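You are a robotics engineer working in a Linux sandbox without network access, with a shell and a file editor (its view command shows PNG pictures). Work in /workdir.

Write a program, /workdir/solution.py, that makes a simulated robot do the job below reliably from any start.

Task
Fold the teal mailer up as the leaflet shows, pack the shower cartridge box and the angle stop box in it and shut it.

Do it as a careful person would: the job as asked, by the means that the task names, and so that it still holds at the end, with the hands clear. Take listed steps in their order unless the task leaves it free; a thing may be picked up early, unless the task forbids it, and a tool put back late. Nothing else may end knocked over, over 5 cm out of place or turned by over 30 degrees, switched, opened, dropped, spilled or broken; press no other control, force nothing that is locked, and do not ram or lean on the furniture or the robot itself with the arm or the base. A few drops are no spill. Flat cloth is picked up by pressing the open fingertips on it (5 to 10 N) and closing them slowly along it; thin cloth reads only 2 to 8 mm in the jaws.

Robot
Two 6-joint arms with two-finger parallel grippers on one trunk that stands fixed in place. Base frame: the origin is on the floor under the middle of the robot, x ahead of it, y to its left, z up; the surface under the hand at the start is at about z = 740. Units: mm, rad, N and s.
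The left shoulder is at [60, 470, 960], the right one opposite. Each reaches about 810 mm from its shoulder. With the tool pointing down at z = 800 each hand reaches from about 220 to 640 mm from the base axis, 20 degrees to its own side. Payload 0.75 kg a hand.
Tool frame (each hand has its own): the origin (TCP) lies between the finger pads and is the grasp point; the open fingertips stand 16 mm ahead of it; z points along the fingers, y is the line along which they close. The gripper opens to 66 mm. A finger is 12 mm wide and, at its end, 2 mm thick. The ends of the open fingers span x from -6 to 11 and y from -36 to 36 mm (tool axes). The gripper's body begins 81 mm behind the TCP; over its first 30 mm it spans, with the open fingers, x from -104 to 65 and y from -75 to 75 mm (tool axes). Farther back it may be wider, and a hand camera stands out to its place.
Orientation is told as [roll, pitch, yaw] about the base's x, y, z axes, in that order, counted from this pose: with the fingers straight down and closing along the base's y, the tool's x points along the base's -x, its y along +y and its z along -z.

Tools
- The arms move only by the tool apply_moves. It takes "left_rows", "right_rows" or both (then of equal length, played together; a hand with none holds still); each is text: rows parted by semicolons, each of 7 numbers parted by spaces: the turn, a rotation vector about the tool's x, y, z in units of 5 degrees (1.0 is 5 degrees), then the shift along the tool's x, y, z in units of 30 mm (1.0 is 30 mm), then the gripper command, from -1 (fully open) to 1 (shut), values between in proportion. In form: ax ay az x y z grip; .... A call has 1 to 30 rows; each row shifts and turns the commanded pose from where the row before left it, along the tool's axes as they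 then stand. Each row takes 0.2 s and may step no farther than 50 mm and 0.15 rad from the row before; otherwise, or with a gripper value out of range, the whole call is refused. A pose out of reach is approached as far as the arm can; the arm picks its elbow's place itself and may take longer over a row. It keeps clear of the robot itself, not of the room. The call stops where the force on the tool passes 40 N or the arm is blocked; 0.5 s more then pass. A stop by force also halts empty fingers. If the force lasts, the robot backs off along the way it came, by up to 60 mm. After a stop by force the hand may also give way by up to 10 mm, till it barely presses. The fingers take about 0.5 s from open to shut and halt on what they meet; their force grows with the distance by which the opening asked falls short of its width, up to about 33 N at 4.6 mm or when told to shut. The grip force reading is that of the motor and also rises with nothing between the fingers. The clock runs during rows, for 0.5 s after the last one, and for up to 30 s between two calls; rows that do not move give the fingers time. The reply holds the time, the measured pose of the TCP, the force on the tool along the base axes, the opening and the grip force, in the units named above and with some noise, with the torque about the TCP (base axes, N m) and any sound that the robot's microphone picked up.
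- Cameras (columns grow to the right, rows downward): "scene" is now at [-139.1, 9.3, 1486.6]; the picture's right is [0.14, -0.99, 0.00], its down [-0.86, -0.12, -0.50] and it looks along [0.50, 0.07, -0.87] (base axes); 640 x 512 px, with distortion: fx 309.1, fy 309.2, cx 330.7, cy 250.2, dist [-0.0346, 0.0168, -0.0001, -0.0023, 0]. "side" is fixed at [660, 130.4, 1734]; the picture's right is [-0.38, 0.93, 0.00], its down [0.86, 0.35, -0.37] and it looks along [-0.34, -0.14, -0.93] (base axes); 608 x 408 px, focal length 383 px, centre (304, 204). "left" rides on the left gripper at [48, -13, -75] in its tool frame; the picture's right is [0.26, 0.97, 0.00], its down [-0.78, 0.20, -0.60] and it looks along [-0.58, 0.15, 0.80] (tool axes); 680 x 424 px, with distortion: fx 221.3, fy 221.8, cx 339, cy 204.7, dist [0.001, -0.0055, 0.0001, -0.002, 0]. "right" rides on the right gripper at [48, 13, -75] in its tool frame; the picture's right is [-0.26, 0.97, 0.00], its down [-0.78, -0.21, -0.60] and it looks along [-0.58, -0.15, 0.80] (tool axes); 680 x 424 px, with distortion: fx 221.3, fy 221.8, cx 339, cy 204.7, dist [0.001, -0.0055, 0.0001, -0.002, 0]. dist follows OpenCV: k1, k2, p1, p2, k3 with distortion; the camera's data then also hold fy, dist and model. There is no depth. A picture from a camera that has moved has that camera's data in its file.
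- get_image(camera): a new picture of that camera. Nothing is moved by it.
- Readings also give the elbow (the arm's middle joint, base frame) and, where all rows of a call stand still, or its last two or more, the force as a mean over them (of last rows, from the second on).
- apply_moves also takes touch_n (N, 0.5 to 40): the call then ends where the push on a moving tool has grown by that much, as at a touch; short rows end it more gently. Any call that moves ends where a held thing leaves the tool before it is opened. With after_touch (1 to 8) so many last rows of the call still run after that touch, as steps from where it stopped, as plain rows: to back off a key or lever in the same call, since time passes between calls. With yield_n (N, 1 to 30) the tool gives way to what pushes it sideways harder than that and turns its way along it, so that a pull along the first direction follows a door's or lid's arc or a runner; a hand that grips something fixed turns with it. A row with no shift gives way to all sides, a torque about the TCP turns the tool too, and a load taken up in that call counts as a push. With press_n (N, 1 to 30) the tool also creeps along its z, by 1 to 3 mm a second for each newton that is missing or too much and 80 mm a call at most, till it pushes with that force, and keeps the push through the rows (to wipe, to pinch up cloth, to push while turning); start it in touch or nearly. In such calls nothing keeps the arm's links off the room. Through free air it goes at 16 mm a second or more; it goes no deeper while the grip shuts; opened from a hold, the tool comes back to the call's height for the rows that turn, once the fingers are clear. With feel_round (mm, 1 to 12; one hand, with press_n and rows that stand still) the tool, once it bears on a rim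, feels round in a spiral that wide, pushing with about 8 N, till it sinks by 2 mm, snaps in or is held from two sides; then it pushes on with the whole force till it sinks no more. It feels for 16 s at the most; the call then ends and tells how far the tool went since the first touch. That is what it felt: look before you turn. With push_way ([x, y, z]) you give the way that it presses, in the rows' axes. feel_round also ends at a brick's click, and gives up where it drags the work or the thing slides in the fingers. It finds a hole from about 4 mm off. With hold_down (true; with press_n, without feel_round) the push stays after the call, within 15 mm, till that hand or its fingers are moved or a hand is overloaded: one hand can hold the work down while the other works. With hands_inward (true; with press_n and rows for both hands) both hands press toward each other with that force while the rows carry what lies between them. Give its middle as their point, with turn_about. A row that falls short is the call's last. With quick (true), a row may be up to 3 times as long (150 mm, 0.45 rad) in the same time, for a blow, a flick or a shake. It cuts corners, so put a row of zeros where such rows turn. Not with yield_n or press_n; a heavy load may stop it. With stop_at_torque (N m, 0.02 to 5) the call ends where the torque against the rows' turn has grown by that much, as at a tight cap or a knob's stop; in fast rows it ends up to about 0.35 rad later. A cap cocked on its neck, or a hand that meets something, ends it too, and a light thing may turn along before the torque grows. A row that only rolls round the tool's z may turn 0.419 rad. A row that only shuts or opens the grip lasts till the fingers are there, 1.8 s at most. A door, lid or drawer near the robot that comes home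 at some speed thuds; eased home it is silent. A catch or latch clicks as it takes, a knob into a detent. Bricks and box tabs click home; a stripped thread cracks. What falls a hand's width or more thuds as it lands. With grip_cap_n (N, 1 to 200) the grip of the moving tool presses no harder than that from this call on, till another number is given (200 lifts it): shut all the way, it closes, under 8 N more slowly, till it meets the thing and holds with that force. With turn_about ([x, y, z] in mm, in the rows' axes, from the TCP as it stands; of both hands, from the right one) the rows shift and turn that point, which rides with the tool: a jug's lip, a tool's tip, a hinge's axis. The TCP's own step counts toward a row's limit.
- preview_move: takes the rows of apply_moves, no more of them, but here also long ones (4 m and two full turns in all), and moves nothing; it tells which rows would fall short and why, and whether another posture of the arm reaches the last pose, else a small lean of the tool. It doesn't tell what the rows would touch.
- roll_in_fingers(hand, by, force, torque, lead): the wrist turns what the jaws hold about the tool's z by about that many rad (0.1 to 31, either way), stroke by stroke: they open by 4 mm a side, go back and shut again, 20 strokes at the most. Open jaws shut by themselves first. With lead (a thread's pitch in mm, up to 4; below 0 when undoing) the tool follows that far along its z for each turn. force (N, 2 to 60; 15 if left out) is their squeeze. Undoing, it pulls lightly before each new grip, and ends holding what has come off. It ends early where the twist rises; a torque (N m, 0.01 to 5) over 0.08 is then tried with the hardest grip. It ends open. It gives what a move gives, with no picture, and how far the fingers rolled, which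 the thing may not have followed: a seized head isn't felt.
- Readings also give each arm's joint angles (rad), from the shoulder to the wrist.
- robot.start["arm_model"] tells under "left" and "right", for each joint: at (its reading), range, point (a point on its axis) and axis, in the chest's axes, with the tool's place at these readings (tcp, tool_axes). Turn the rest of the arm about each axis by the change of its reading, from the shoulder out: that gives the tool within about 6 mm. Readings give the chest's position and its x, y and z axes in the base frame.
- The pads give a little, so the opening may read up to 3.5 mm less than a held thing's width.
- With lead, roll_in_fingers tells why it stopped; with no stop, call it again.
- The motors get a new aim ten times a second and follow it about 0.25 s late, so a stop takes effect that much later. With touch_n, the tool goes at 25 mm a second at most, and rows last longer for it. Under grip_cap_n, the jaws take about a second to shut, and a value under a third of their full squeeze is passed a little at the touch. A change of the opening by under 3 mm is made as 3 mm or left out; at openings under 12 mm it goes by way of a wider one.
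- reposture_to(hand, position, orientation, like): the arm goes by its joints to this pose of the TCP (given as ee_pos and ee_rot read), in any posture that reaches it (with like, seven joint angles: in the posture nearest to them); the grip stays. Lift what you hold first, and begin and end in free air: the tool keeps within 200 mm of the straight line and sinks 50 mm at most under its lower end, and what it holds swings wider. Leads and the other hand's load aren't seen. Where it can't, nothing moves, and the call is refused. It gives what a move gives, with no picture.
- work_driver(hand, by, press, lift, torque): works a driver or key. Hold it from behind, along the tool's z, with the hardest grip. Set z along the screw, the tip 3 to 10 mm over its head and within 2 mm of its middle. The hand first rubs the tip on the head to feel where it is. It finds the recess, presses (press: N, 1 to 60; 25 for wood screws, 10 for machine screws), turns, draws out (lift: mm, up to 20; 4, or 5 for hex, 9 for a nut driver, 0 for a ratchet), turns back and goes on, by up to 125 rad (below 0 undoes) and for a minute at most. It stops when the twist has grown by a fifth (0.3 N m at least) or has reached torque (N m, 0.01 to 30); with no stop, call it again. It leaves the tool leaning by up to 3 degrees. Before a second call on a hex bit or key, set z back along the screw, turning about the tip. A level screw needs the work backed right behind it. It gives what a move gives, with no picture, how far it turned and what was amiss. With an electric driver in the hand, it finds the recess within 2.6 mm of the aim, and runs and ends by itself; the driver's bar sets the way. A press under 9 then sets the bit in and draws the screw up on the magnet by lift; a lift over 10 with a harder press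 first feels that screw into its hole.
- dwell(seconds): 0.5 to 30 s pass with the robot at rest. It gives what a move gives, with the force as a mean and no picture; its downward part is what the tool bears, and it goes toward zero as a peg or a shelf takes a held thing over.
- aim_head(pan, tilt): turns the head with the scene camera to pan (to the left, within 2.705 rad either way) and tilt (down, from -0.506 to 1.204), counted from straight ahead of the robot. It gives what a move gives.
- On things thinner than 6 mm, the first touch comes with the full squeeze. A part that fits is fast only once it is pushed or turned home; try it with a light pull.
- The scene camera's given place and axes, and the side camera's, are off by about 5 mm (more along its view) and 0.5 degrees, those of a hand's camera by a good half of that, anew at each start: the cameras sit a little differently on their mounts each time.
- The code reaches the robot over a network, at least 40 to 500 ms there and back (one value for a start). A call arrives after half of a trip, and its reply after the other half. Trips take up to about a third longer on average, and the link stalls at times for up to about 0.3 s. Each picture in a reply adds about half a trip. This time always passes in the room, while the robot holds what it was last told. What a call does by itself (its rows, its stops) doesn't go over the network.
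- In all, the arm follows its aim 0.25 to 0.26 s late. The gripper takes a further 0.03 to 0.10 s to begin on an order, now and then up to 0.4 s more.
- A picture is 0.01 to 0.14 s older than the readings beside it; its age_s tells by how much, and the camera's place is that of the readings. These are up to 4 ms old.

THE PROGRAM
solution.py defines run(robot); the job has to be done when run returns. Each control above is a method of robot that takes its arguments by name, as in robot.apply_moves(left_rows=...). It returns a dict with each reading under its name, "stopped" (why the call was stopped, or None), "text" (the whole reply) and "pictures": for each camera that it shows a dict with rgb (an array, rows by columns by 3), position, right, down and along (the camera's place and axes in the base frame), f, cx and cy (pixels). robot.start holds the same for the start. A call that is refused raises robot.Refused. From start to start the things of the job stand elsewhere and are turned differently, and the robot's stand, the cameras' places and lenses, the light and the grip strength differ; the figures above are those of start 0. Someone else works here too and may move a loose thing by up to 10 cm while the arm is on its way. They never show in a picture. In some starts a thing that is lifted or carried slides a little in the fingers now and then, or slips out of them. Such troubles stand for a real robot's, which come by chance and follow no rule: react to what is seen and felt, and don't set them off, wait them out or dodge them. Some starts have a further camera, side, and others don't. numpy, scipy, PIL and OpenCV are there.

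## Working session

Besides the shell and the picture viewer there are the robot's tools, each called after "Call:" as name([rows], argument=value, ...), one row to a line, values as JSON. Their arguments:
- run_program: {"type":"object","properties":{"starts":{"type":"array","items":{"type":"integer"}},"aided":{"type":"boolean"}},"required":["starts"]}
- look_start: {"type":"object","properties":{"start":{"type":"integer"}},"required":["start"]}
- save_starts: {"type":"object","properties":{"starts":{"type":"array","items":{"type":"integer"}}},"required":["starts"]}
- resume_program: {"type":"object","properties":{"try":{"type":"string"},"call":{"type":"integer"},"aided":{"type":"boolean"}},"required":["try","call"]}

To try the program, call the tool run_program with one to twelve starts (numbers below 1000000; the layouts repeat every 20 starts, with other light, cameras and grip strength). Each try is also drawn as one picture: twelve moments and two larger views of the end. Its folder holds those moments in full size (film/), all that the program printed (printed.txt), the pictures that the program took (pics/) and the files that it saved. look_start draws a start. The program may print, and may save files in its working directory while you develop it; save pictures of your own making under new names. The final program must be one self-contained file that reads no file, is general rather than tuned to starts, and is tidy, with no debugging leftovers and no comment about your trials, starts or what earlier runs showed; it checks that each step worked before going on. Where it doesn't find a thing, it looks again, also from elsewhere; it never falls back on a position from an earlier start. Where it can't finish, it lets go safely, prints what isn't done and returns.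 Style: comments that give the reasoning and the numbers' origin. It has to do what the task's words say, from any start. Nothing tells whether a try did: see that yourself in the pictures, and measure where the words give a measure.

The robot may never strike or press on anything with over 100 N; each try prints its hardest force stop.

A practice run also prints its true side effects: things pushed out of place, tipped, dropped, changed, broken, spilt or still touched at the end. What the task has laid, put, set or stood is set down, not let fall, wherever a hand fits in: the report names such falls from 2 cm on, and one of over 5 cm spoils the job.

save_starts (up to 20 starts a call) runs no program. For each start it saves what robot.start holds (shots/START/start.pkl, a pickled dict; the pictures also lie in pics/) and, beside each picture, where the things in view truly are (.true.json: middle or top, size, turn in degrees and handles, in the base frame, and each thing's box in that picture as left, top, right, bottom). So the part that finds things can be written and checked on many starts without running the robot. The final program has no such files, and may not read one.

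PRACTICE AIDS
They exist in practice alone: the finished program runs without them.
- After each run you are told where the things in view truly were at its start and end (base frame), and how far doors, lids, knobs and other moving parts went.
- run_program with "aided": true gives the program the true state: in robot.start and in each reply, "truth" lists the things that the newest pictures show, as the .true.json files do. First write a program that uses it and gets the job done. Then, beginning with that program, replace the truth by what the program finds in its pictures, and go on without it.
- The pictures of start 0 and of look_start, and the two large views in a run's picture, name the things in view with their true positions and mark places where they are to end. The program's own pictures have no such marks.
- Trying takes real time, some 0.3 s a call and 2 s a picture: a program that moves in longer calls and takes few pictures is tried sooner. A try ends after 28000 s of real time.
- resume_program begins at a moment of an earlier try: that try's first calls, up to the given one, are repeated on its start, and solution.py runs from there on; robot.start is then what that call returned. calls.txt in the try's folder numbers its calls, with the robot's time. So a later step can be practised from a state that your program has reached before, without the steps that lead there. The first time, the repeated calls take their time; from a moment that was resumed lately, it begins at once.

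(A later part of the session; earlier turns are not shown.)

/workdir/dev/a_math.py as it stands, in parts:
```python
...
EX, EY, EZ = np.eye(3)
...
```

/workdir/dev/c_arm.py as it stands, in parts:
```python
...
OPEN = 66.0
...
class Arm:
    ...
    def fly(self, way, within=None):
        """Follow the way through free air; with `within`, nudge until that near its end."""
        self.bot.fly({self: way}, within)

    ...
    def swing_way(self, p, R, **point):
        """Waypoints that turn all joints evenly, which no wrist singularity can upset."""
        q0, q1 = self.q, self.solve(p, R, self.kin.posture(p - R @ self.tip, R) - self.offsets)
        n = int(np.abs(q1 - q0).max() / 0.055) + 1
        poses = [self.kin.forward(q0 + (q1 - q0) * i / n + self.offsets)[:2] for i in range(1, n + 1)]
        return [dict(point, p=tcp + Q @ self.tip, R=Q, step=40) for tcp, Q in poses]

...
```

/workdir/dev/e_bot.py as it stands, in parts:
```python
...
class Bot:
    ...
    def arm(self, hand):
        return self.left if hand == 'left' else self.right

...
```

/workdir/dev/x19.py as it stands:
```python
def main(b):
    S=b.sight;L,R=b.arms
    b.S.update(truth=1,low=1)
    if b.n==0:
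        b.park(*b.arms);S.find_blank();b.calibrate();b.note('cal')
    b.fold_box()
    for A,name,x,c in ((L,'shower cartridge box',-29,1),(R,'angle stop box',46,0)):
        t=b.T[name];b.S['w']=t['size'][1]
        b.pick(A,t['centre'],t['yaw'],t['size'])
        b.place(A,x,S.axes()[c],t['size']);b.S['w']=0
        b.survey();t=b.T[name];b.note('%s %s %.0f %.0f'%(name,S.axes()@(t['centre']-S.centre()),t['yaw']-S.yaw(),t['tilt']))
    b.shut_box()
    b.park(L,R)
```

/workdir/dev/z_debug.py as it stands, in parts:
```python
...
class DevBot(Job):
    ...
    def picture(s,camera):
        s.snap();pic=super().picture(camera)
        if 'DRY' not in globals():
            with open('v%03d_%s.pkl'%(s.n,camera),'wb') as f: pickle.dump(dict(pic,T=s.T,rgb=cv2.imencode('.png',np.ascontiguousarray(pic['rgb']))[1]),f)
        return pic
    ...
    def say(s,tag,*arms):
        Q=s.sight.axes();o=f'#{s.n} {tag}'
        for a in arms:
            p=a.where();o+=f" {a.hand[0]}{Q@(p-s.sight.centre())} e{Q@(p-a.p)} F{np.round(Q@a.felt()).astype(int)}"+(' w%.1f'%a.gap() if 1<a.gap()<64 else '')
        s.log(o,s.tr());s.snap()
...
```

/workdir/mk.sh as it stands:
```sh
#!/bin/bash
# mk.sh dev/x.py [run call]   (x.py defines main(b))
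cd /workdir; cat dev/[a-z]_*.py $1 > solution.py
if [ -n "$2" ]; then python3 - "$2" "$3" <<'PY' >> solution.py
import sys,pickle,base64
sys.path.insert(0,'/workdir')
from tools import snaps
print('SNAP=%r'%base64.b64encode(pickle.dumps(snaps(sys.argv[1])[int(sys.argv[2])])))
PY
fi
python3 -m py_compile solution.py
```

```bash
cd /workdir; sed -n 1,330p dev/f_job.py
```

```text
# ------------------------------------------------------------------ the job
HUB = vec(0, 45, 0)  # the flat blank fits in a circle of 218 mm about this point of it
# Pairs of spots on small outer flaps, opposite each other.
FAR_SPOTS = [((-180, 0), (180, 0)), ((0, 228), (0, -76)), ((-112, -74), (112, 74)), ((112, -74), (-112, 74))]
WORK_SPOT, WORK_YAW = vec(353, 0, TABLE), -90
TURNING_SPOT = vec(378, -40, TABLE)  # that circle clears the leaflet and both boxes here


def spring(angle):
    """Degrees by which a crease springs back from this bend."""
    return min(angle, 10.6 + 0.36 * angle)


def strain(angle, rest):
    """A crease's moment at this angle, in N mm for each mm of its length."""
    return 1.15 * np.clip((angle - rest) / spring(overbend(rest)), 0, 1)


def overbend(rest):
    """The bend from which a crease springs back to `rest`."""
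    return 16.6 + rest / 0.64


class Job(Bot):
    def park(self, *arms):
        self.fly({arm: arm.swing_way(vec(330, -arm.side * 330, 960), slant(EY * arm.side, 80, arm.side), opening=OPEN)
                  for arm in arms})

    def view_way(self, arm, out=135, ahead=-20, height=150, dip=65):
        """The way to a pose beside the working spot from which the hand's camera sees the mailer."""
        R = frame(slant(EY * arm.side, dip, 1)[:, 2], EX)
        arm.work_with(TIP)
        return arm.swing_way(WORK_SPOT + vec(ahead, -arm.side * out, height), min((R, R @ rot(EZ, 180)), key=lambda R: R[2, 0]), opening=OPEN)

    def survey(self):
        self.fly({arm: self.view_way(arm) for arm in self.arms if not arm.force.any()})
        self.sight.loosen(3, 1.5)
        return self.sight.look('scene', 'left', 'right', tries=6)

    def calibrate(self):
        """Show each hand camera the flat blank from several sides, to learn the arm's errors."""
        middle = self.sight.point(0, 45, 0)
        spot = vec(np.clip(middle[0] - 50, 310, 390), np.clip(middle[1], -70, 70), TABLE)
        for arm in self.arms:
            s, seen = arm.side, 0
            arm.work_with(TIP)
            # out to the side, forward, height, turn of the heading, dip, roll about the fingers
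            for out, ahead, height, turn, dip, roll in (
                    (90, -10, 150, 0, 85, 0), (60, 0, 80, -45, 80, -30), (60, 20, 70, 0, 55, -60),
                    (110, 0, 70, 0, 40, 0), (50, 30, 60, 20, 45, 0), (30, 10, 60, 10, 65, 50),
                    (80, 0, 70, -10, 75, 85), (60, -20, 120, 0, 70, 10)):
                R = slant(heading(s * (90 + turn)), dip, s) @ rot(EZ, s * roll)
                try:
                    arm.fly(arm.swing_way(spot + vec(ahead, -s * out, height), R))
                except OutOfReach:
                    continue
                seen += self.sight.look(arm.hand, tries=12, share=0.65)
            self.park(arm)
            if seen < 4:
                raise Trouble(f'the {arm.hand} camera does not make out the blank')

    def touch_down(self, spots, push, opening=0):
        """Set the fingertips on the card; spots gives each arm its place and tool axes."""
        for arm, (_, R) in spots.items():
            arm.work_with(TIP + 6 * EX if opening else TIP - EY * np.sign(R[2, 1]) * 2)
        self.fly({arm: arm.swing_way(p + 70 * EZ, R, opening=opening) for arm, (p, R) in spots.items()})
        self.fly({arm: [dict(p=p + 7 * EZ)] for arm, (p, _) in spots.items()}, within=2)
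        self.play({arm: [dict(p=p, force=-2 * EZ, step=4), dict(force=-push * EZ, n=2)] for arm, (p, _) in spots.items()})

    def lift_off(self, *arms, by=60):
        self.fly({arm: [dict(n=2), dict(p=arm.p + 8 * EZ, step=4), dict(p=arm.p + by * EZ)] for arm in arms})

    def drag(self, spots, shift, turn, push=5):
        """Shift and turn the mailer about its hub under the fingertips, which grip it better than the table does."""
        sight = self.sight
        hub = sight.point(*HUB)

        def carried(p, t):
            return hub + shift * t + rot(EZ, turn * t) @ (p - hub)

        self.touch_down(spots, push)
        # The card creeps behind the fingers by about an eighth of the way, more if they hurry.
        steps = np.linspace(0, 1.12 + 2 / max(abs(turn), np.linalg.norm(shift), 6), 3 + int(max(np.linalg.norm(shift) / 4, abs(turn) / 1.5)))
        self.play({arm: [dict(p=carried(p, t), force=push * (0.6 * unit(carried(p, t + 0.01) - carried(p, t)) - EZ))
                         for t in steps[1:]] for arm, (p, _) in spots.items()})
        self.say('drag %s %.0f' % (shift, turn), *spots)
        self.lift_off(*spots)
        sight.expect_place(carried(sight.centre(), 1), sight.yaw() + turn, 12, 6)

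    def placed(self):
        off = self.sight.centre() - WORK_SPOT
        return abs(wrap(WORK_YAW - self.sight.yaw())) < 4 and abs(off[0]) < 5 and abs(off[1]) < 12

    def drag_blank(self):
        """One stroke that brings the flat blank nearer to the working pose."""
        sight = self.sight
        hub, left = sight.point(*HUB), wrap(WORK_YAW - sight.yaw())
        shift = (WORK_SPOT + rot(EZ, WORK_YAW) @ HUB if abs(left) <= 50 else TURNING_SPOT) - hub
        # One finger only shifts the blank; it takes two, far apart, to turn it.
        if np.linalg.norm(shift) > 50 or abs(left) < 4:
            turn, spots = 0, {self.left if hub[1] + shift[1] / 2 > 0 else self.right: hub + CARD * EZ}
        else:
            turn = np.clip(left, -50, 50)
            pairs = [[sight.point(*spot, CARD) for spot in pair[::way]] for pair in FAR_SPOTS for way in (1, -1)]
            pair = max(pairs, key=lambda p: unit(p[0] - p[1]) @ heading(90 - 0.56 * turn))
            # Set down a little behind, the fingers creep over the middles of their flaps.
            spots = {arm: p - np.cross(EZ, p - hub) * np.radians(turn) / 16 for arm, p in zip(self.arms, pair)}
        # The hands lean away from the robot's deck at near spots, from the leaflet at far ones.
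        self.drag({arm: (p, slant(heading(arm.side * (90 + (380 - p[0]) / 9)), 60, arm.side)) for arm, p in spots.items()}, shift, turn)

    def pin(self, arm, x, y, way, dip, push, flip=1):
        self.touch_down({arm: (self.sight.point(x, y, CARD), slant(way, dip, arm.side * flip))}, push)

    def abreast(self, arm, dip):
        """Tool axes for reaching in from the arm's own side, the fingers side by side, the bulky part on top."""
        X, Y, _ = self.sight.axes()
        R = frame(slant(-arm.side * X, dip, 1)[:, 2], Y)
        return min((R, R @ rot(EZ, 180)), key=lambda R: R[2, 0])

    def hold_flap(self, arm):
        """Hold the blank down by the flat outer wall on the arm's own side, between the ears."""
        if not arm.force.any():
            self.touch_down({arm: (self.sight.point(arm.side * 114, -15, CARD), self.abreast(arm, 41))}, 16, 30)

    def pinch(self, arm, crease, out, length, start, end, up=None, squeeze=(7, 10), press=11):
        """Fold a flap up with one hand: one fingertip pins the card, the other pad takes the flap's edge.

        crease: a point on it; out: the level way from there to the flap; start, end: the flap's angles.
        """
        back = 6
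        pin, axis = crease - out * back + CARD * EZ, np.cross(out, EZ)
        # Of the two ways round, take the one that leaves the wrist's roll nearer to its middle.
        up = up or min((1, -1), key=lambda up: abs(arm.kin.posture(pin, slant(-out, 90, up))[5]))
        along = max(length * sind(start) - 0.3, 0)

        def grasp(angle):
            x, z = back + length * cosd(angle) + 1.5 * sind(angle), length * sind(angle) - 1.5 * cosd(angle) - 1.2
            tilt = np.degrees(np.arctan2(z, x) - np.arcsin(along / np.hypot(x, z)))
            return rot(axis, tilt) @ slant(-out, 90, up), np.sqrt(x * x + z * z - along ** 2) - 0.1 * along

        def pose(R, width):
            return dict(p=pin - R[:, 1] * up * (width - span) / 2, R=R)

        R, span = grasp(start)
        arm.work_with(TIP + EY * up * span / 2)
        wide = min(span + 8, OPEN)
        over = pose(R, wide)['p']
        arm.fly(arm.swing_way(over + (25 + along) * EZ, R, opening=wide))
        arm.fly([dict(p=over + 5 * EZ)], within=1.2)
        arm.follow([dict(p=over, force=-2 * EZ, step=3), dict(force=-press * EZ, n=2)])
        self.S['w'] = span
        arm.follow([dict(p=pin, opening=span - 11, n=5)], grip_cap_n=squeeze[0])
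        o = f'pinch w{arm.gap():.1f}/{span:.1f} F{arm.felt()[2]:.0f} |'
        for i, angle in enumerate(np.linspace(start, end, 2 + int((end - start) / 11))[1:]):
            R, width = grasp(angle)
            self.S['w'] = width
            arm.follow([dict(pose(R, width), opening=width - 12, n=2)], grip_cap_n=squeeze[i > 0])
            o += f' {angle:.0f}:{self.tr()} w{arm.gap() - width:.0f}'
            if arm.gap() < width - 9:
                break
        self.S['w'] = 0
        # Take the weight off first: a finger that opens while it presses digs into the card.
        wide = min(arm.gap() + 12, OPEN)
        clear = pose(R, wide)['p'] + 5 * EZ
        arm.follow([dict(force=0 * EZ, opening=arm.gap(), n=2), dict(p=arm.p + 5 * EZ, n=2), dict(p=clear, opening=wide, n=2)])
        arm.fly([dict(p=arm.p + 55 * EZ)])
        self.say(o)

    def sweep(self, arm, holder, way):
        """Play a way with forces, the holder bracing against their level part."""
        down, ways = holder.force[2] * EZ, {arm: [dict(point, n=1, step=50) for point in way]}
        if down.any():
            ways[holder] = [dict(force=down - 0.4 * point['force'] * vec(1, 1, 0)) for point in way]
        if not self.play(ways) and down.any():
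            holder.go(force=down, n=2)

    def hold_front(self, arm, x, lean=18):
        """Grip the upright front wall by its faces; returns the grip's place and axes."""
        sight = self.sight
        p = sight.posed('front', vec(x, -80, CARD / 2), {})[0]
        Q = sight.posed('front', EZ, {'front': max(sight.angle('front'), 80)})[1]
        down = rot(Q[:, 2], lean * arm.side) @ Q[:, 1]
        R = min((frame(down, Q[:, 2] * s) for s in (1, -1)), key=lambda R: abs(arm.kin.posture(p, R)[5]))
        arm.work_with(TIP)
        arm.fly(arm.swing_way(p - 55 * down, R, opening=30))
        arm.fly([dict(p=p)], within=2)
        arm.follow([dict(opening=0, n=4)], grip_cap_n=200)
        return p, R

    def start_back(self, arm, holder, top=60):
        """The back wall has no free edge, so it is pinned flat and the floor is swung up from it."""
        sight, side = self.sight, arm.side
        X, Y, _ = sight.axes()
        self.pin(holder, -side * 60, 72, rot(EZ, -20 * side) @ X * side, 47, 10)
        p, R = self.hold_front(arm, side * 52)
        crease = sight.point(0, 51.5, CARD / 2)

        def swung(angle):
            Q = rot(X, -angle)
            return dict(p=crease + Q @ (p - crease), R=rot(X, -0.8 * angle) @ R,
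                        force=Q @ EZ * strain(angle, 0) * 180 / 103)

        arm.follow([swung(angle) for angle in np.linspace(0, top, 13)[1:]])
        self.say('swung', arm, holder)
        rest = top - spring(top)
        arm.follow([dict(swung(angle), force=0 * EZ) for angle in np.linspace(top, rest, 6)[1:]])
        holder.fly([dict(n=2), dict(p=holder.p + 8 * EZ, step=4), dict(p=holder.p + 110 * EZ - side * 110 * X)])
        arm.fly([dict(swung(angle), force=0 * EZ) for angle in np.linspace(rest, 0, 6)[1:]])
        # Left alone now, the blank may tip over onto its lid.
        self.hold_flap(holder)
        arm.fly([dict(opening=30, n=3), dict(p=p - 60 * R[:, 2])])
        sight.expect('back', rest, 5)
        self.say('back started')

    def push_back(self, arm, holder, top, hold=30):
        """Take the lid between the open fingers, from the side, and carry it over until the back wall is at `top`."""
        sight, side = self.sight, arm.side
        X, Y, _ = sight.axes()
        rest = sight.angle('back')
        self.hold_flap(holder)
        along = slant(rot(EZ, -5 * side) @ X * -side, 16, side)[:, 2]

        def touch(angle, bent, clear=0):
            # The finger slides toward the crease as it goes, so that its friction holds the floor down.
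            reach = np.interp(angle, (25, 135), (176, 140))
            p, Q = sight.posed('lid', vec(side * 68, reach, -clear), {'back': angle, 'lid': sight.angle('lid') + 9 * bent})
            roll = np.interp(angle, (25, 135), (35, 86))  # as far as the wrist's range allows
            return dict(p=p, R=frame(along, side * rot(X, roll) @ EZ), force=Q[:, 2] * 2 * bent)

        arm.work_with(TIP - EY * side * OPEN / 2)
        first = touch(rest, 0, 18)
        arm.fly(arm.swing_way(first['p'] + side * 80 * X + 60 * EZ, first['R'], opening=OPEN))
        arm.fly([dict(p=first['p'] + side * 75 * X), dict(p=first['p'])])
        for part in np.array_split(np.linspace(rest, top, 27), 3):
            self.sweep(arm, holder, [touch(angle, strain(angle, rest) / 1.15) for angle in part])
            self.say('push %.0f' % part[-1], arm, holder)
        for _ in range(hold // 30):
            self.call('dwell', seconds=30)
            self.say('held', arm)
        rest = top - spring(top)
        self.sweep(arm, holder, [touch(angle, strain(angle, rest) / 1.15) for angle in np.linspace(top, rest - 12, 14)])
        self.say('back', arm, holder)
        self.fly({arm: [dict(p=arm.p + side * 90 * X)],
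                  holder: [dict(n=2), dict(p=holder.p + 8 * EZ, step=4), dict(p=holder.p + 70 * EZ - side * 100 * X)]})
        sight.expect('back', rest, 5)
        self.say('back')

    def push_front(self, arm, holder, top, hold=30):
        sight, side = self.sight, arm.side
        X, Y, _ = sight.axes()
        rest = sight.angle('front')
        self.pin(holder, -side * 50, 20, side * X, 45, 11)

        def touch(angle):
            edge, Q = sight.posed('front', vec(side * 35, -102, 0), {'front': angle})
            slope = max(angle, 84)
            steep = np.interp(angle, (30, 60), (0.8, 0.3))
            return dict(p=edge - 9 * (EZ * sind(slope) - Y * cosd(slope)),
                        force=(Q[:, 2] + steep * Q[:, 1]) * strain(angle, rest) * 180 / 45)

        R = frame(-EZ, Y * side)
        R = min((R, R @ rot(EZ, 180)), key=lambda R: -R[:, 0] @ X * side)
        arm.work_with(TIP - EY * 20 * np.sign(R[:, 1] @ Y))
        first = touch(rest)['p'] - 8 * Y
        arm.fly(arm.swing_way(first + 60 * EZ, R, opening=40))
        arm.fly([dict(p=first)], within=2)
        for part in np.array_split(np.linspace(rest, top, 24), 3):
            self.sweep(arm, holder, [touch(angle) for angle in part])
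            self.say('push %.0f' % part[-1], arm, holder)
        for _ in range(hold // 30):
            self.call('dwell', seconds=30)
            self.say('held', arm)
        rest = top - spring(top)
        self.sweep(arm, holder, [dict(touch(angle), force=0 * EZ) for angle in np.linspace(top, rest - 10, 9)])
        self.lift_off(arm, holder, by=70)
        sight.expect('front', rest, 5)
        self.say('front')

    def unpin(self, holder):
        back = -holder.R[:, 2]
        return [dict(n=2), dict(p=holder.p + 8 * back, step=4), dict(p=holder.p + 110 * back)]

    def push_ears(self, arm, holder, top=150, hold=20):
        """Fold one side's ears in with the open fingers side by side; in the end they wedge both ears at once."""
        sight, side = self.sight, arm.side
        X, Y, _ = sight.axes()
        self.hold_flap(holder)
        R = self.abreast(arm, 36)
        arm.work_with(TIP)

        def touch(wall, angle):
            way, ear = (1 if wall == 'back' else -1), wall + ' ear' + END[side]
            # Sliding down the ear, the finger's friction holds the floor on the table.
            height = np.interp(angle, (0, top), (29, 17))
            p, Q = sight.posed(ear, vec(side * 124, way * (51.5 + height), 0), {ear: angle})
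            x, y, z = sight.axes() @ (p - Q[:, 2] * np.interp(angle, (90, 150), (0, 2.5)) - sight.centre())
            opening = min(2 * way * y, OPEN)
            return dict(p=sight.point(x, y - way * opening / 2, z), opening=opening, force=-1.5 * side * X * (angle > 45))

        for wall, last in (('back', 125), ('front', top)):
            first = touch(wall, -16)
            clear = first['p'] + side * 45 * X
            arm.fly(arm.swing_way(clear + 50 * EZ, R, opening=OPEN) if wall == 'back' else [dict(p=arm.p + side * 45 * X, opening=OPEN)])
            arm.fly([dict(p=clear), dict(p=first['p'])], within=3)
            for part in np.array_split(np.linspace(-10, last, 27), 3):
                self.sweep(arm, holder, [touch(wall, angle) for angle in part])
                self.say('ear %.0f' % part[-1], arm, holder)
            if wall == 'front':
                self.call('dwell', seconds=hold)
                self.say('held', arm)
            self.sweep(arm, holder, [dict(touch(wall, angle), force=0 * EZ) for angle in np.linspace(last, 45, 10)])
            self.say('ear', arm)
        self.fly({arm: [dict(p=arm.p + side * 30 * X + 20 * EZ), dict(p=arm.p + side * 60 * X + 80 * EZ)], holder: self.unpin(holder)})
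        for wall in ('front', 'back'):
            sight.expect(wall + ' ear' + END[side], 90, 8)

    def side_edge(self, side, angles, y=0):
        """The side flap's free edge at these angles of its three creases."""
        return self.sight.posed('inner' + END[side], vec(side * 199.8, y, 0),
                                {name + END[side]: angle for name, angle in zip(('outer', 'rim', 'inner'), angles)})

    def raise_side(self, arm, holder):
        """Run the lower of the open fingers under the side flap and lift it upright."""
        sight, side = self.sight, arm.side
        X = sight.axes()[0] * side
        rests = vec(*(sight.angle(name + END[side]) for name in ('outer', 'rim', 'inner')))
        dip = 30

        def touch(outer, bent, depth=20):
```

```bash
cd /workdir; sed -n 330,660p dev/f_job.py
```

```text
        def touch(outer, bent, depth=20):
            angles = vec(outer, *(rests[1:] + 8 * bent))
            edge, Q = self.side_edge(side, angles, -10)
            slope = max(angles.sum(), dip - 6)
            p = edge - depth * (X * cosd(slope) + EZ * sind(slope))
            return dict(p=np.r_[p[:2], max(p[2], TABLE + 3.5)], force=Q[:, 2] * 1.3 * bent)

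        arm.work_with(TIP - EY * side * OPEN / 2)
        first = touch(rests[0], 0)['p']
        first[2] = max(first[2] - 8, TABLE + 2.5)
        arm.fly(arm.swing_way(first + 35 * X + 50 * EZ, slant(-X, dip, side), opening=OPEN))
        arm.fly([dict(p=first + 35 * X + 4 * EZ)], within=1.5)
        arm.follow([dict(p=first + 30 * X), dict(p=first, step=4)])
        self.say('under', arm)
        for part in np.array_split(np.linspace(rests[0], 97, 24), 3):
            self.sweep(arm, holder, [touch(angle, strain(angle, rests[0]) / 1.15) for angle in part])
            self.say('side %.0f' % part[-1], arm, holder)
        self.call('dwell', seconds=10)
        self.sweep(arm, holder, [touch(angle, 0) for angle in np.linspace(90, 35, 10)])
        arm.fly([dict(p=arm.p + 45 * X), dict(p=arm.p + 55 * X + 70 * EZ)])
        sight.expect('outer' + END[side], 50, 6)
        self.say('side')

    def roll_side(self, arm, holder):
        """One finger rolls the inner wall over; the other then closes on the outer wall from outside."""
        sight, side = self.sight, arm.side
        X = sight.axes()[0] * side
        rests = vec(*(sight.angle(name + END[side]) for name in ('outer', 'rim', 'inner')))

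        def touch(angles, clear=0, depth=None):
            total = sum(angles)
            dip, depth = np.interp(total, (70, 130, 180, 235), (78, 70, 70, 95)), depth or np.interp(total, (110, 160, 220), (16, 20, 18))
            edge, Q = self.side_edge(side, angles, -23)
            slope = max(total, dip + 17)
            tip = edge - depth * (X * cosd(slope) + EZ * sind(slope)) + clear * X
            R = slant(-X, dip, -side)
            outward = side * R[:, 1]
            thick = np.interp(total, (150, 210), (2, 0))
            opening = min((95 - (tip - sight.centre()) @ X) / sind(dip), OPEN) if total > 175 else OPEN
            return dict(p=tip + outward * (opening / 2 + thick), R=R, opening=opening,
                        force=Q[:, 2] * np.interp(total, (rests.sum(), 120, 180, 230), (0, 2, 2.5, 0)))

        arm.work_with(TIP)
        first = touch(rests, 14)
        arm.fly(arm.swing_way(first['p'] + 50 * EZ, first['R'], opening=OPEN))
        arm.fly([dict(p=first['p'])], within=2)
        stages = [rests, (90, rests[1] + 10, rests[2] + 10), (90, 90, max(rests[2] + 12, 25)), (90, 97, 50)]
        for a, b in zip(stages, stages[1:]):
            self.sweep(arm, holder, [touch(angles) for angles in np.linspace(a, b, 13)[1:]])
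            self.say('roll %s' % np.array(b), arm, holder)
            if b is stages[2] and sight.angle('outer' + END[-side]) > 60:
                # The hands would meet from here on, and the flap is now pushed downward anyway.
                holder.fly(self.unpin(holder))
                self.park(holder)
        self.sweep(arm, holder, [touch(stages[-1], depth=depth) for depth in (15, 12, 9, 6, 4)])
        self.say('low', arm)
        shut = sight.point(side * 90, -23, 11)
        for cap in (20, 30):
            arm.follow([dict(p=shut - X * 3, opening=0, force=0 * EZ, n=4)], grip_cap_n=cap)
            self.say('shut', arm)
            if arm.gap() < 11:
                break
        arm.follow([dict(p=shut, R=slant(-X, 91, -side), n=3)], grip_cap_n=7)
        self.say('level', arm)
        for down in (2, 4, 6, 7):
            arm.follow([dict(p=shut - down * EZ, force=-min(3 * down, 10) * EZ, n=3)])
            self.say('seat', arm)
        arm.follow([dict(n=3)], grip_cap_n=4)
        self.say('soft', arm)
        arm.follow([dict(force=0 * EZ, n=2), dict(opening=16, n=3)])
        self.say('open', arm)
        arm.follow([dict(opening=50, n=3)])
        self.say('open', arm)
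        self.lift_off(arm, by=90)
        if holder.force.any():
            holder.fly(self.unpin(holder))
        for name in ('outer', 'rim', 'inner'):
            sight.expect(name + END[side], 90, 3)
        for wall in ('front', 'back'):
            sight.expect(wall, 89, 2)

    def hold_ears(self, arm):
        """Press the two ears of the arm's own side down, which draws the front and back walls upright."""
        sight, side = self.sight, arm.side
        X, Y, _ = sight.axes()
        R = self.abreast(arm, 25)
        arm.work_with(vec(19.5, 0, -20))  # the fingers' underside, 36 mm from their tips

        def touch(t):
            a, b = (sight.posed(wall + ' ear' + END[side], vec(side * 113, way * 98.5, CARD / 2),
                                {wall: sight.angle(wall) * (1 - t) + 92 * t})[0] for wall, way in (('back', 1), ('front', -1)))
            return dict(p=(a + b) / 2, opening=min((a - b) @ Y - 19, OPEN), force=-10 * EZ)

        first = touch(0)
        arm.fly(arm.swing_way(first['p'] + 50 * EZ, R, opening=first['opening']))
        arm.fly([dict(p=first['p'] + 6 * EZ)], within=1.5)
        arm.follow([dict(first, n=4)])
        self.say('on ears', arm)
        for t in (0.25, 0.5, 0.75, 1):
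            arm.follow([dict(touch(t), n=2)])
            self.say('ears held', arm)

    def pick(self, arm, centre, yaw, size):
        """Take a box from above, across its width."""
        p = vec(*centre[:2], TABLE + size[2] - 14)
        R = min((frame(-EZ, heading(yaw + turn)) for turn in (90, -90)), key=lambda R: abs(arm.kin.posture(p, R)[5]))
        arm.work_with(TIP)
        arm.fly(arm.swing_way(p + 90 * EZ, R, opening=OPEN))
        arm.fly([dict(p=p + 25 * EZ)], within=1.5)
        arm.fly([dict(p=p, step=10)])
        arm.follow([dict(opening=0, n=12)], grip_cap_n=8)
        self.say('gripped', arm)
        arm.follow([dict(p=p + 15 * EZ, step=5), dict(p=p + 90 * EZ)])
        self.say('lifted', arm)

    def place(self, arm, x, closing, size):
        """Set the held box down inside, the hand leaning away from the lid."""
        sight, side = self.sight, arm.side
        X, Y, _ = sight.axes()
        p, down = sight.point(x, 1, CARD + size[2] - 14), rot(X, 18) @ -EZ
        R = frame(down, closing)
        R = max((R, R @ rot(EZ, 180)), key=lambda R: R[:, 0] @ (Y + side * X))
        arm.fly(arm.swing_way(sight.point(side * 190, -10, 110), R))
        arm.fly([dict(p=p + 75 * EZ), dict(p=p + 45 * EZ)], within=1.5)
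        self.say('over', arm)
        arm.fly([dict(p=p + 12 * EZ, step=8)], within=1.5)
        self.say('low', arm)
        arm.follow([dict(p=p + 2 * EZ, step=2)])
        self.say('down', arm)
        arm.follow([dict(opening=size[1] + 7, n=4)])
        self.say('let go', arm)
        arm.fly([dict(p=p - 20 * down, step=5), dict(p=p - 20 * down + 70 * EZ), dict(p=sight.point(side * 190, -10, 130))])
        self.say('out', arm)

    def steady(self, arm, x, push):
        """Hold the box down by the rim on the arm's own side."""
        sight, side = self.sight, arm.side
        self.touch_down({arm: (sight.point(side * x, -5, 54), self.abreast(arm, 41))}, push, 56)
        self.say('steady', arm)

    def twist(self, arm, panel, point, inward, top, hold):
        """Grip a flap by its faces and turn it about its crease with the wrist.

        point, inward: where the fingertips go and the way they point, on the flat blank.
        """
        sight = self.sight
        p, Q = sight.posed(panel, point, {panel: top / 2})
        held = min((frame(inward, way) for way in (EZ, -EZ)), key=lambda R: abs(arm.kin.posture(p, Q @ R)[5]))

        def pose(angle, back=0):
            p, Q = sight.posed(panel, point - back * held[:, 2], {panel: angle})
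            return dict(p=p, R=Q @ held)

        start, rest = sight.angle(panel), top - spring(top)
        arm.work_with(TIP)
        arm.fly(arm.swing_way(**pose(start, 70), opening=36))
        arm.fly([pose(start)], within=1.5)
        arm.follow([dict(opening=0, n=4)], grip_cap_n=200)
        self.say('gripped', arm)
        for part in np.array_split(np.linspace(start, top, 27), 3):
            arm.follow([pose(angle) for angle in part])
            self.say('twist %.0f' % part[-1], arm)
        self.call('dwell', seconds=hold)
        arm.follow([pose(angle) for angle in np.linspace(top, rest, 12)])
        self.say('back', arm)
        arm.fly([dict(opening=20, n=3), pose(rest, 70)])
        sight.expect(panel, rest, 5)
        self.say('free')

    def fold_wing(self, arm):
        side = arm.side
        self.twist(arm, 'wing' + END[side], vec(side * 113, 170, CARD / 2), vec(-side * sind(20), -cosd(20), 0), 159, 30)

    def start_tuck(self, arm):
        side = arm.side
        self.twist(arm, 'tuck', vec(side * 62, 229, CARD / 2), vec(-side * cosd(10), -sind(10), 0), 98, 15)

    def push_lid(self, arm, top, push, hold):
        """Push the lid down to `top` with the shut fingertips and hold it there."""
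        sight, side = self.sight, arm.side
        R, rest = self.abreast(arm, 75), sight.angle('lid')

        def touch(angle, clear=0):
            # While the lid is steep, its top edge meets the fingers' flank, 7 mm out from their tips.
            p, Q = sight.posed('lid', vec(side * 24, 186, -clear - np.interp(angle, (0, 20, 80), (7, 3, 1.2))), {'lid': angle})
            return dict(p=p, force=Q[:, 2] * push * np.clip((angle - rest) / 15, 0, 1))

        arm.work_with(TIP)
        first = touch(rest, 10)['p']
        # The way behind the upright lid leads over the tuck flap's top.
        above = np.r_[first[:2], first[2] + np.interp(rest, (0, 45), (85, 50))]
        arm.fly([dict(p=np.r_[arm.p[:2], max(arm.p[2], above[2])])])
        arm.fly(arm.swing_way(above, R, opening=0))
        arm.fly([dict(p=first)], within=2)
        for part in np.array_split(np.linspace(rest, top, 30), 4):
            arm.follow([touch(angle) for angle in part])
            self.say('lid %.0f' % part[-1], arm)
        arm.insist(1.5, 8)
        self.say('insisted', arm)
        self.call('dwell', seconds=hold)
        arm.follow([dict(touch(angle), force=0 * EZ) for angle in np.linspace(top, 30 if top < 90 else 80, 12)])
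        arm.fly([dict(p=arm.p + 70 * EZ)])
        self.say('off')

    def steer_tuck(self, arm, bend=121):
        """Take the corner of lid and tuck flap between the fingertips and lead the flap in behind the front wall."""
        sight, side = self.sight, arm.side
        X, Y, _ = sight.axes()
        upright, rests = self.abreast(arm, 75), (sight.angle('lid'), sight.angle('tuck'))

        def straddle(lid, tuck, clear=0):
            angles = {'lid': lid, 'tuck': tuck}
            a, A = sight.posed('lid', vec(side * 24, 162, 0), angles)
            b, B = sight.posed('tuck', vec(side * 24, 229, 0), angles)
            R = rot(X, np.degrees(np.arctan2((a - b) @ EZ, (a - b) @ Y))) @ upright
            return dict(p=(a + b) / 2 - (1.2 + clear) * R[:, 2], R=R, opening=min(np.linalg.norm(a - b), OPEN),
                        force=A[:, 2] * 2 * (lid > rests[0]) + B[:, 2] * 4 * strain(tuck, rests[1]))

        arm.work_with(TIP)
        first = straddle(*rests, 10)
        arm.fly(arm.swing_way(first['p'] + 40 * EZ, first['R'], opening=first['opening']))
        arm.fly([dict(p=first['p'])], within=2)
        stages = [rests, (52, rests[1] + 5), (52, 80), (52, 100), (54, bend), (61, bend), (66, bend), (72, bend - 2)]
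        for a, b in zip(stages, stages[1:]):
            arm.follow([straddle(*angles) for angles in np.linspace(a, b, 6)[1:]], grip_cap_n=200)
            self.say('steer %s' % np.array(b), arm)
            if not arm.insist(1.5, 6):
                self.say('insisted', arm)
        arm.follow([dict(straddle(72, 95, 6), force=0 * EZ, n=3)])
        arm.fly([dict(p=arm.p - 60 * arm.R[:, 2])])
        self.say('off')

    # --- the steps, each tried until the pictures show it done
    def repeat(self, what, done, step, tries):
        for _ in range(tries):
            if done():
                return
            step()
            self.survey()
            self.note(what)
        if not done():
            raise Trouble(what)

    def bent(self, least, *panels):
        return lambda: all(self.sight.angle(panel) >= least for panel in panels)

    def pinch_front(self):
        sight = self.sight
        start = max(sight.angle('front'), 0)
        self.pinch(self.right, sight.point(74, -51.5, 0), -sight.axes()[1], 50.5, start, 40 if start < 4 else 60, up=1)
        sight.expect('front', 5 if start < 4 else 22, 10)

    def pinch_side(self, arm):
        sight, side = self.sight, arm.side
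        self.pinch(arm, sight.point(side * 148, -22, 0), sight.axes()[0] * side, 51.8, 0, 36, up=-side)
        for name, angle in (('outer', 2), ('rim', 2), ('inner', 8)):
            sight.expect(name + END[side], angle, 2 + angle / 3)

    def fold_side(self, arm, holder):
        sight, side = self.sight, arm.side
        names = [name + END[side] for name in ('outer', 'rim', 'inner')]

        def pin():
            self.pin(holder, -side * 45, -22, sight.axes()[0] * side, 72, 15, -1)

        def stand():
            pin()
            self.raise_side(arm, holder)
            holder.fly(self.unpin(holder))

        def roll():
            if sight.angle('outer' + END[-side]) > 60:
                pin()
            else:
                self.hold_ears(holder)
            self.roll_side(arm, holder)

        self.repeat('lifting the edge of the%s side' % END[side], lambda: self.side_edge(side, map(sight.angle, names))[0][2] > TABLE + 5,
                    lambda: self.pinch_side(arm), 5)
        self.repeat('raising the%s outer wall' % END[side], self.bent(38, names[0]), stand, 3)
        self.repeat('rolling the%s inner wall in' % END[side], self.bent(78, *names), roll, 3)

    def fold_box(self):
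        left, right = self.arms
        self.repeat('placing the blank', self.placed, self.drag_blank, 12)
        self.repeat('lifting the front wall', self.bent(17, 'front'), self.pinch_front, 6)
        self.repeat('raising the front wall', self.bent(70, 'front'), lambda: self.push_front(right, left, 133), 3)
        self.repeat('lifting the back wall', self.bent(14, 'back'), lambda: self.start_back(right, left), 3)
        self.repeat('raising the back wall', self.bent(70, 'back'), lambda: self.push_back(right, left, 133), 3)
        for arm, holder in ((right, left), (left, right)):
            ears = [wall + ' ear' + END[arm.side] for wall in ('front', 'back')]
            self.repeat('folding the%s ears in' % END[arm.side], self.bent(72, *ears), lambda: self.push_ears(arm, holder), 3)
        for arm, holder in ((right, left), (left, right)):
            self.fold_side(arm, holder)

    def shut_box(self):
        left, right = self.arms
        sight = self.sight

        def held(holder, x, push, step):
            self.steady(holder, x, push)
            step()
            holder.fly(self.unpin(holder))

        def tuck_in():
            self.steer_tuck(left)
            sight.expect('lid', 70, 10)
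            sight.expect('tuck', 95, 15)

        def push_lid(top, push, rest):
            self.push_lid(left, top, push, 30)
            sight.expect('lid', rest, 5)

        for arm, holder in ((right, left), (left, right)):
            self.repeat('folding the%s wing' % END[arm.side], self.bent(86.5, 'wing' + END[arm.side]),
                        lambda: held(holder, 84, 14, lambda: self.fold_wing(arm)), 3)
        self.repeat('folding the tuck flap', self.bent(40, 'tuck'), lambda: held(right, 90, 14, lambda: self.start_tuck(left)), 3)
        self.repeat('creasing the lid', self.bent(38, 'lid'), lambda: held(right, 90, 18, lambda: push_lid(82, 3, 48)), 3)
        self.repeat('leading the tuck flap in', self.bent(64, 'lid', 'tuck'), lambda: held(right, 90, 18, tuck_in), 3)
        self.repeat('pressing the lid shut', self.bent(87, 'lid'), lambda: held(right, 90, 18, lambda: push_lid(91, 5, 90)), 3)
```

```bash
cd /workdir; python3 - <<'E'
import re
s=open('dev/f_job.py').read()
s=s.replace("""        arm.fly(arm.swing_way(p + 90 * EZ, R, opening=OPEN))
        arm.fly([dict(p=p + 25 * EZ)], within=1.5)
""","""        arm.fly(arm.swing_way(p + 90 * EZ, R, opening=OPEN))
        self.picture(arm.hand)
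        arm.fly([dict(p=p + 40 * EZ)], within=1.5)
        self.picture(arm.hand)
""")
s=s.replace("""        self.say('lifted', arm)
""","""        self.say('lifted', arm)
        self.picture(arm.hand)
""")
s=s.replace("""        self.say('over', arm)
""","""        self.say('over', arm)
        self.picture(arm.hand)
""")
open('dev/f_job.py','w').write(s)
E
./mk.sh dev/x19.py; python3 dry.py 5 2>&1 | grep -v "^#\|^   see\|^==" | tail -20
```

```text
   ** CLOSE 269 ['roll_side:1069', 'sweep:866'] {'right rim right': 10}
   ** CLOSE 270 ['roll_side:1069', 'sweep:866'] {'right outer right': 11, 'right rim right': 10}
   ** CLOSE 271 ['roll:1300', 'roll_side:1073'] {'right finger in flight rim right': 10, 'right finger in flight inner right': 10}
   ** CLOSE 284 ['roll:1300', 'roll_side:1092'] {'left inner left': 9}
   ** CLOSE 285 ['roll_side:1094', 'lift_off:763'] {'left inner left': 9, 'left finger in flight outer left': 5, 'left finger in flight rim left': 6, 'left finger in flight inner left': 6}
   ** CLOSE 324 ['main:1462', 'place:1156'] {'right finger in flight rim right': 11, 'right finger in flight inner right': 10}
   ** CLOSE 338 ['fold_wing:1196', 'twist:1185'] {'right tuck': -5}
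   ** CLOSE 340 ['fold_wing:1196', 'twist:1188'] {'right tuck': -5}
   ** CLOSE 348 ['steady:1162', 'touch_down:758'] {'right finger in flight wing right': 10}
   ** CLOSE 349 ['steady:1162', 'touch_down:759'] {'right finger in flight wing right': 10}
   ** CLOSE 356 ['fold_wing:1196', 'twist:1185'] {'left tuck': -5}
   ** CLOSE 358 ['fold_wing:1196', 'twist:1188'] {'left tuck': -5}
   ** CLOSE 391 ['push_lid:1335', 'push_lid:1220'] {'left tuck': 5}
   ** CLOSE 392 ['push_lid:1335', 'push_lid:1220'] {'left tuck': 6}
   ** CLOSE 393 ['push_lid:1335', 'push_lid:1220'] {'left tuck': -12}
   ** CLOSE 395 ['push_lid:1335', 'push_lid:1225'] {'left tuck': -11}
   ** CLOSE 396 ['push_lid:1335', 'push_lid:1226'] {'left finger in flight tuck': 5}
   ** CLOSE 413 ['tuck_in:1330', 'steer_tuck:1249'] {'left tuck': 5}
   ** CLOSE 415 ['tuck_in:1330', 'steer_tuck:1254'] {'left finger in flight lid': 8}
dry ok ['END 439 M=(402 -22 741 y-88 t0)']
```

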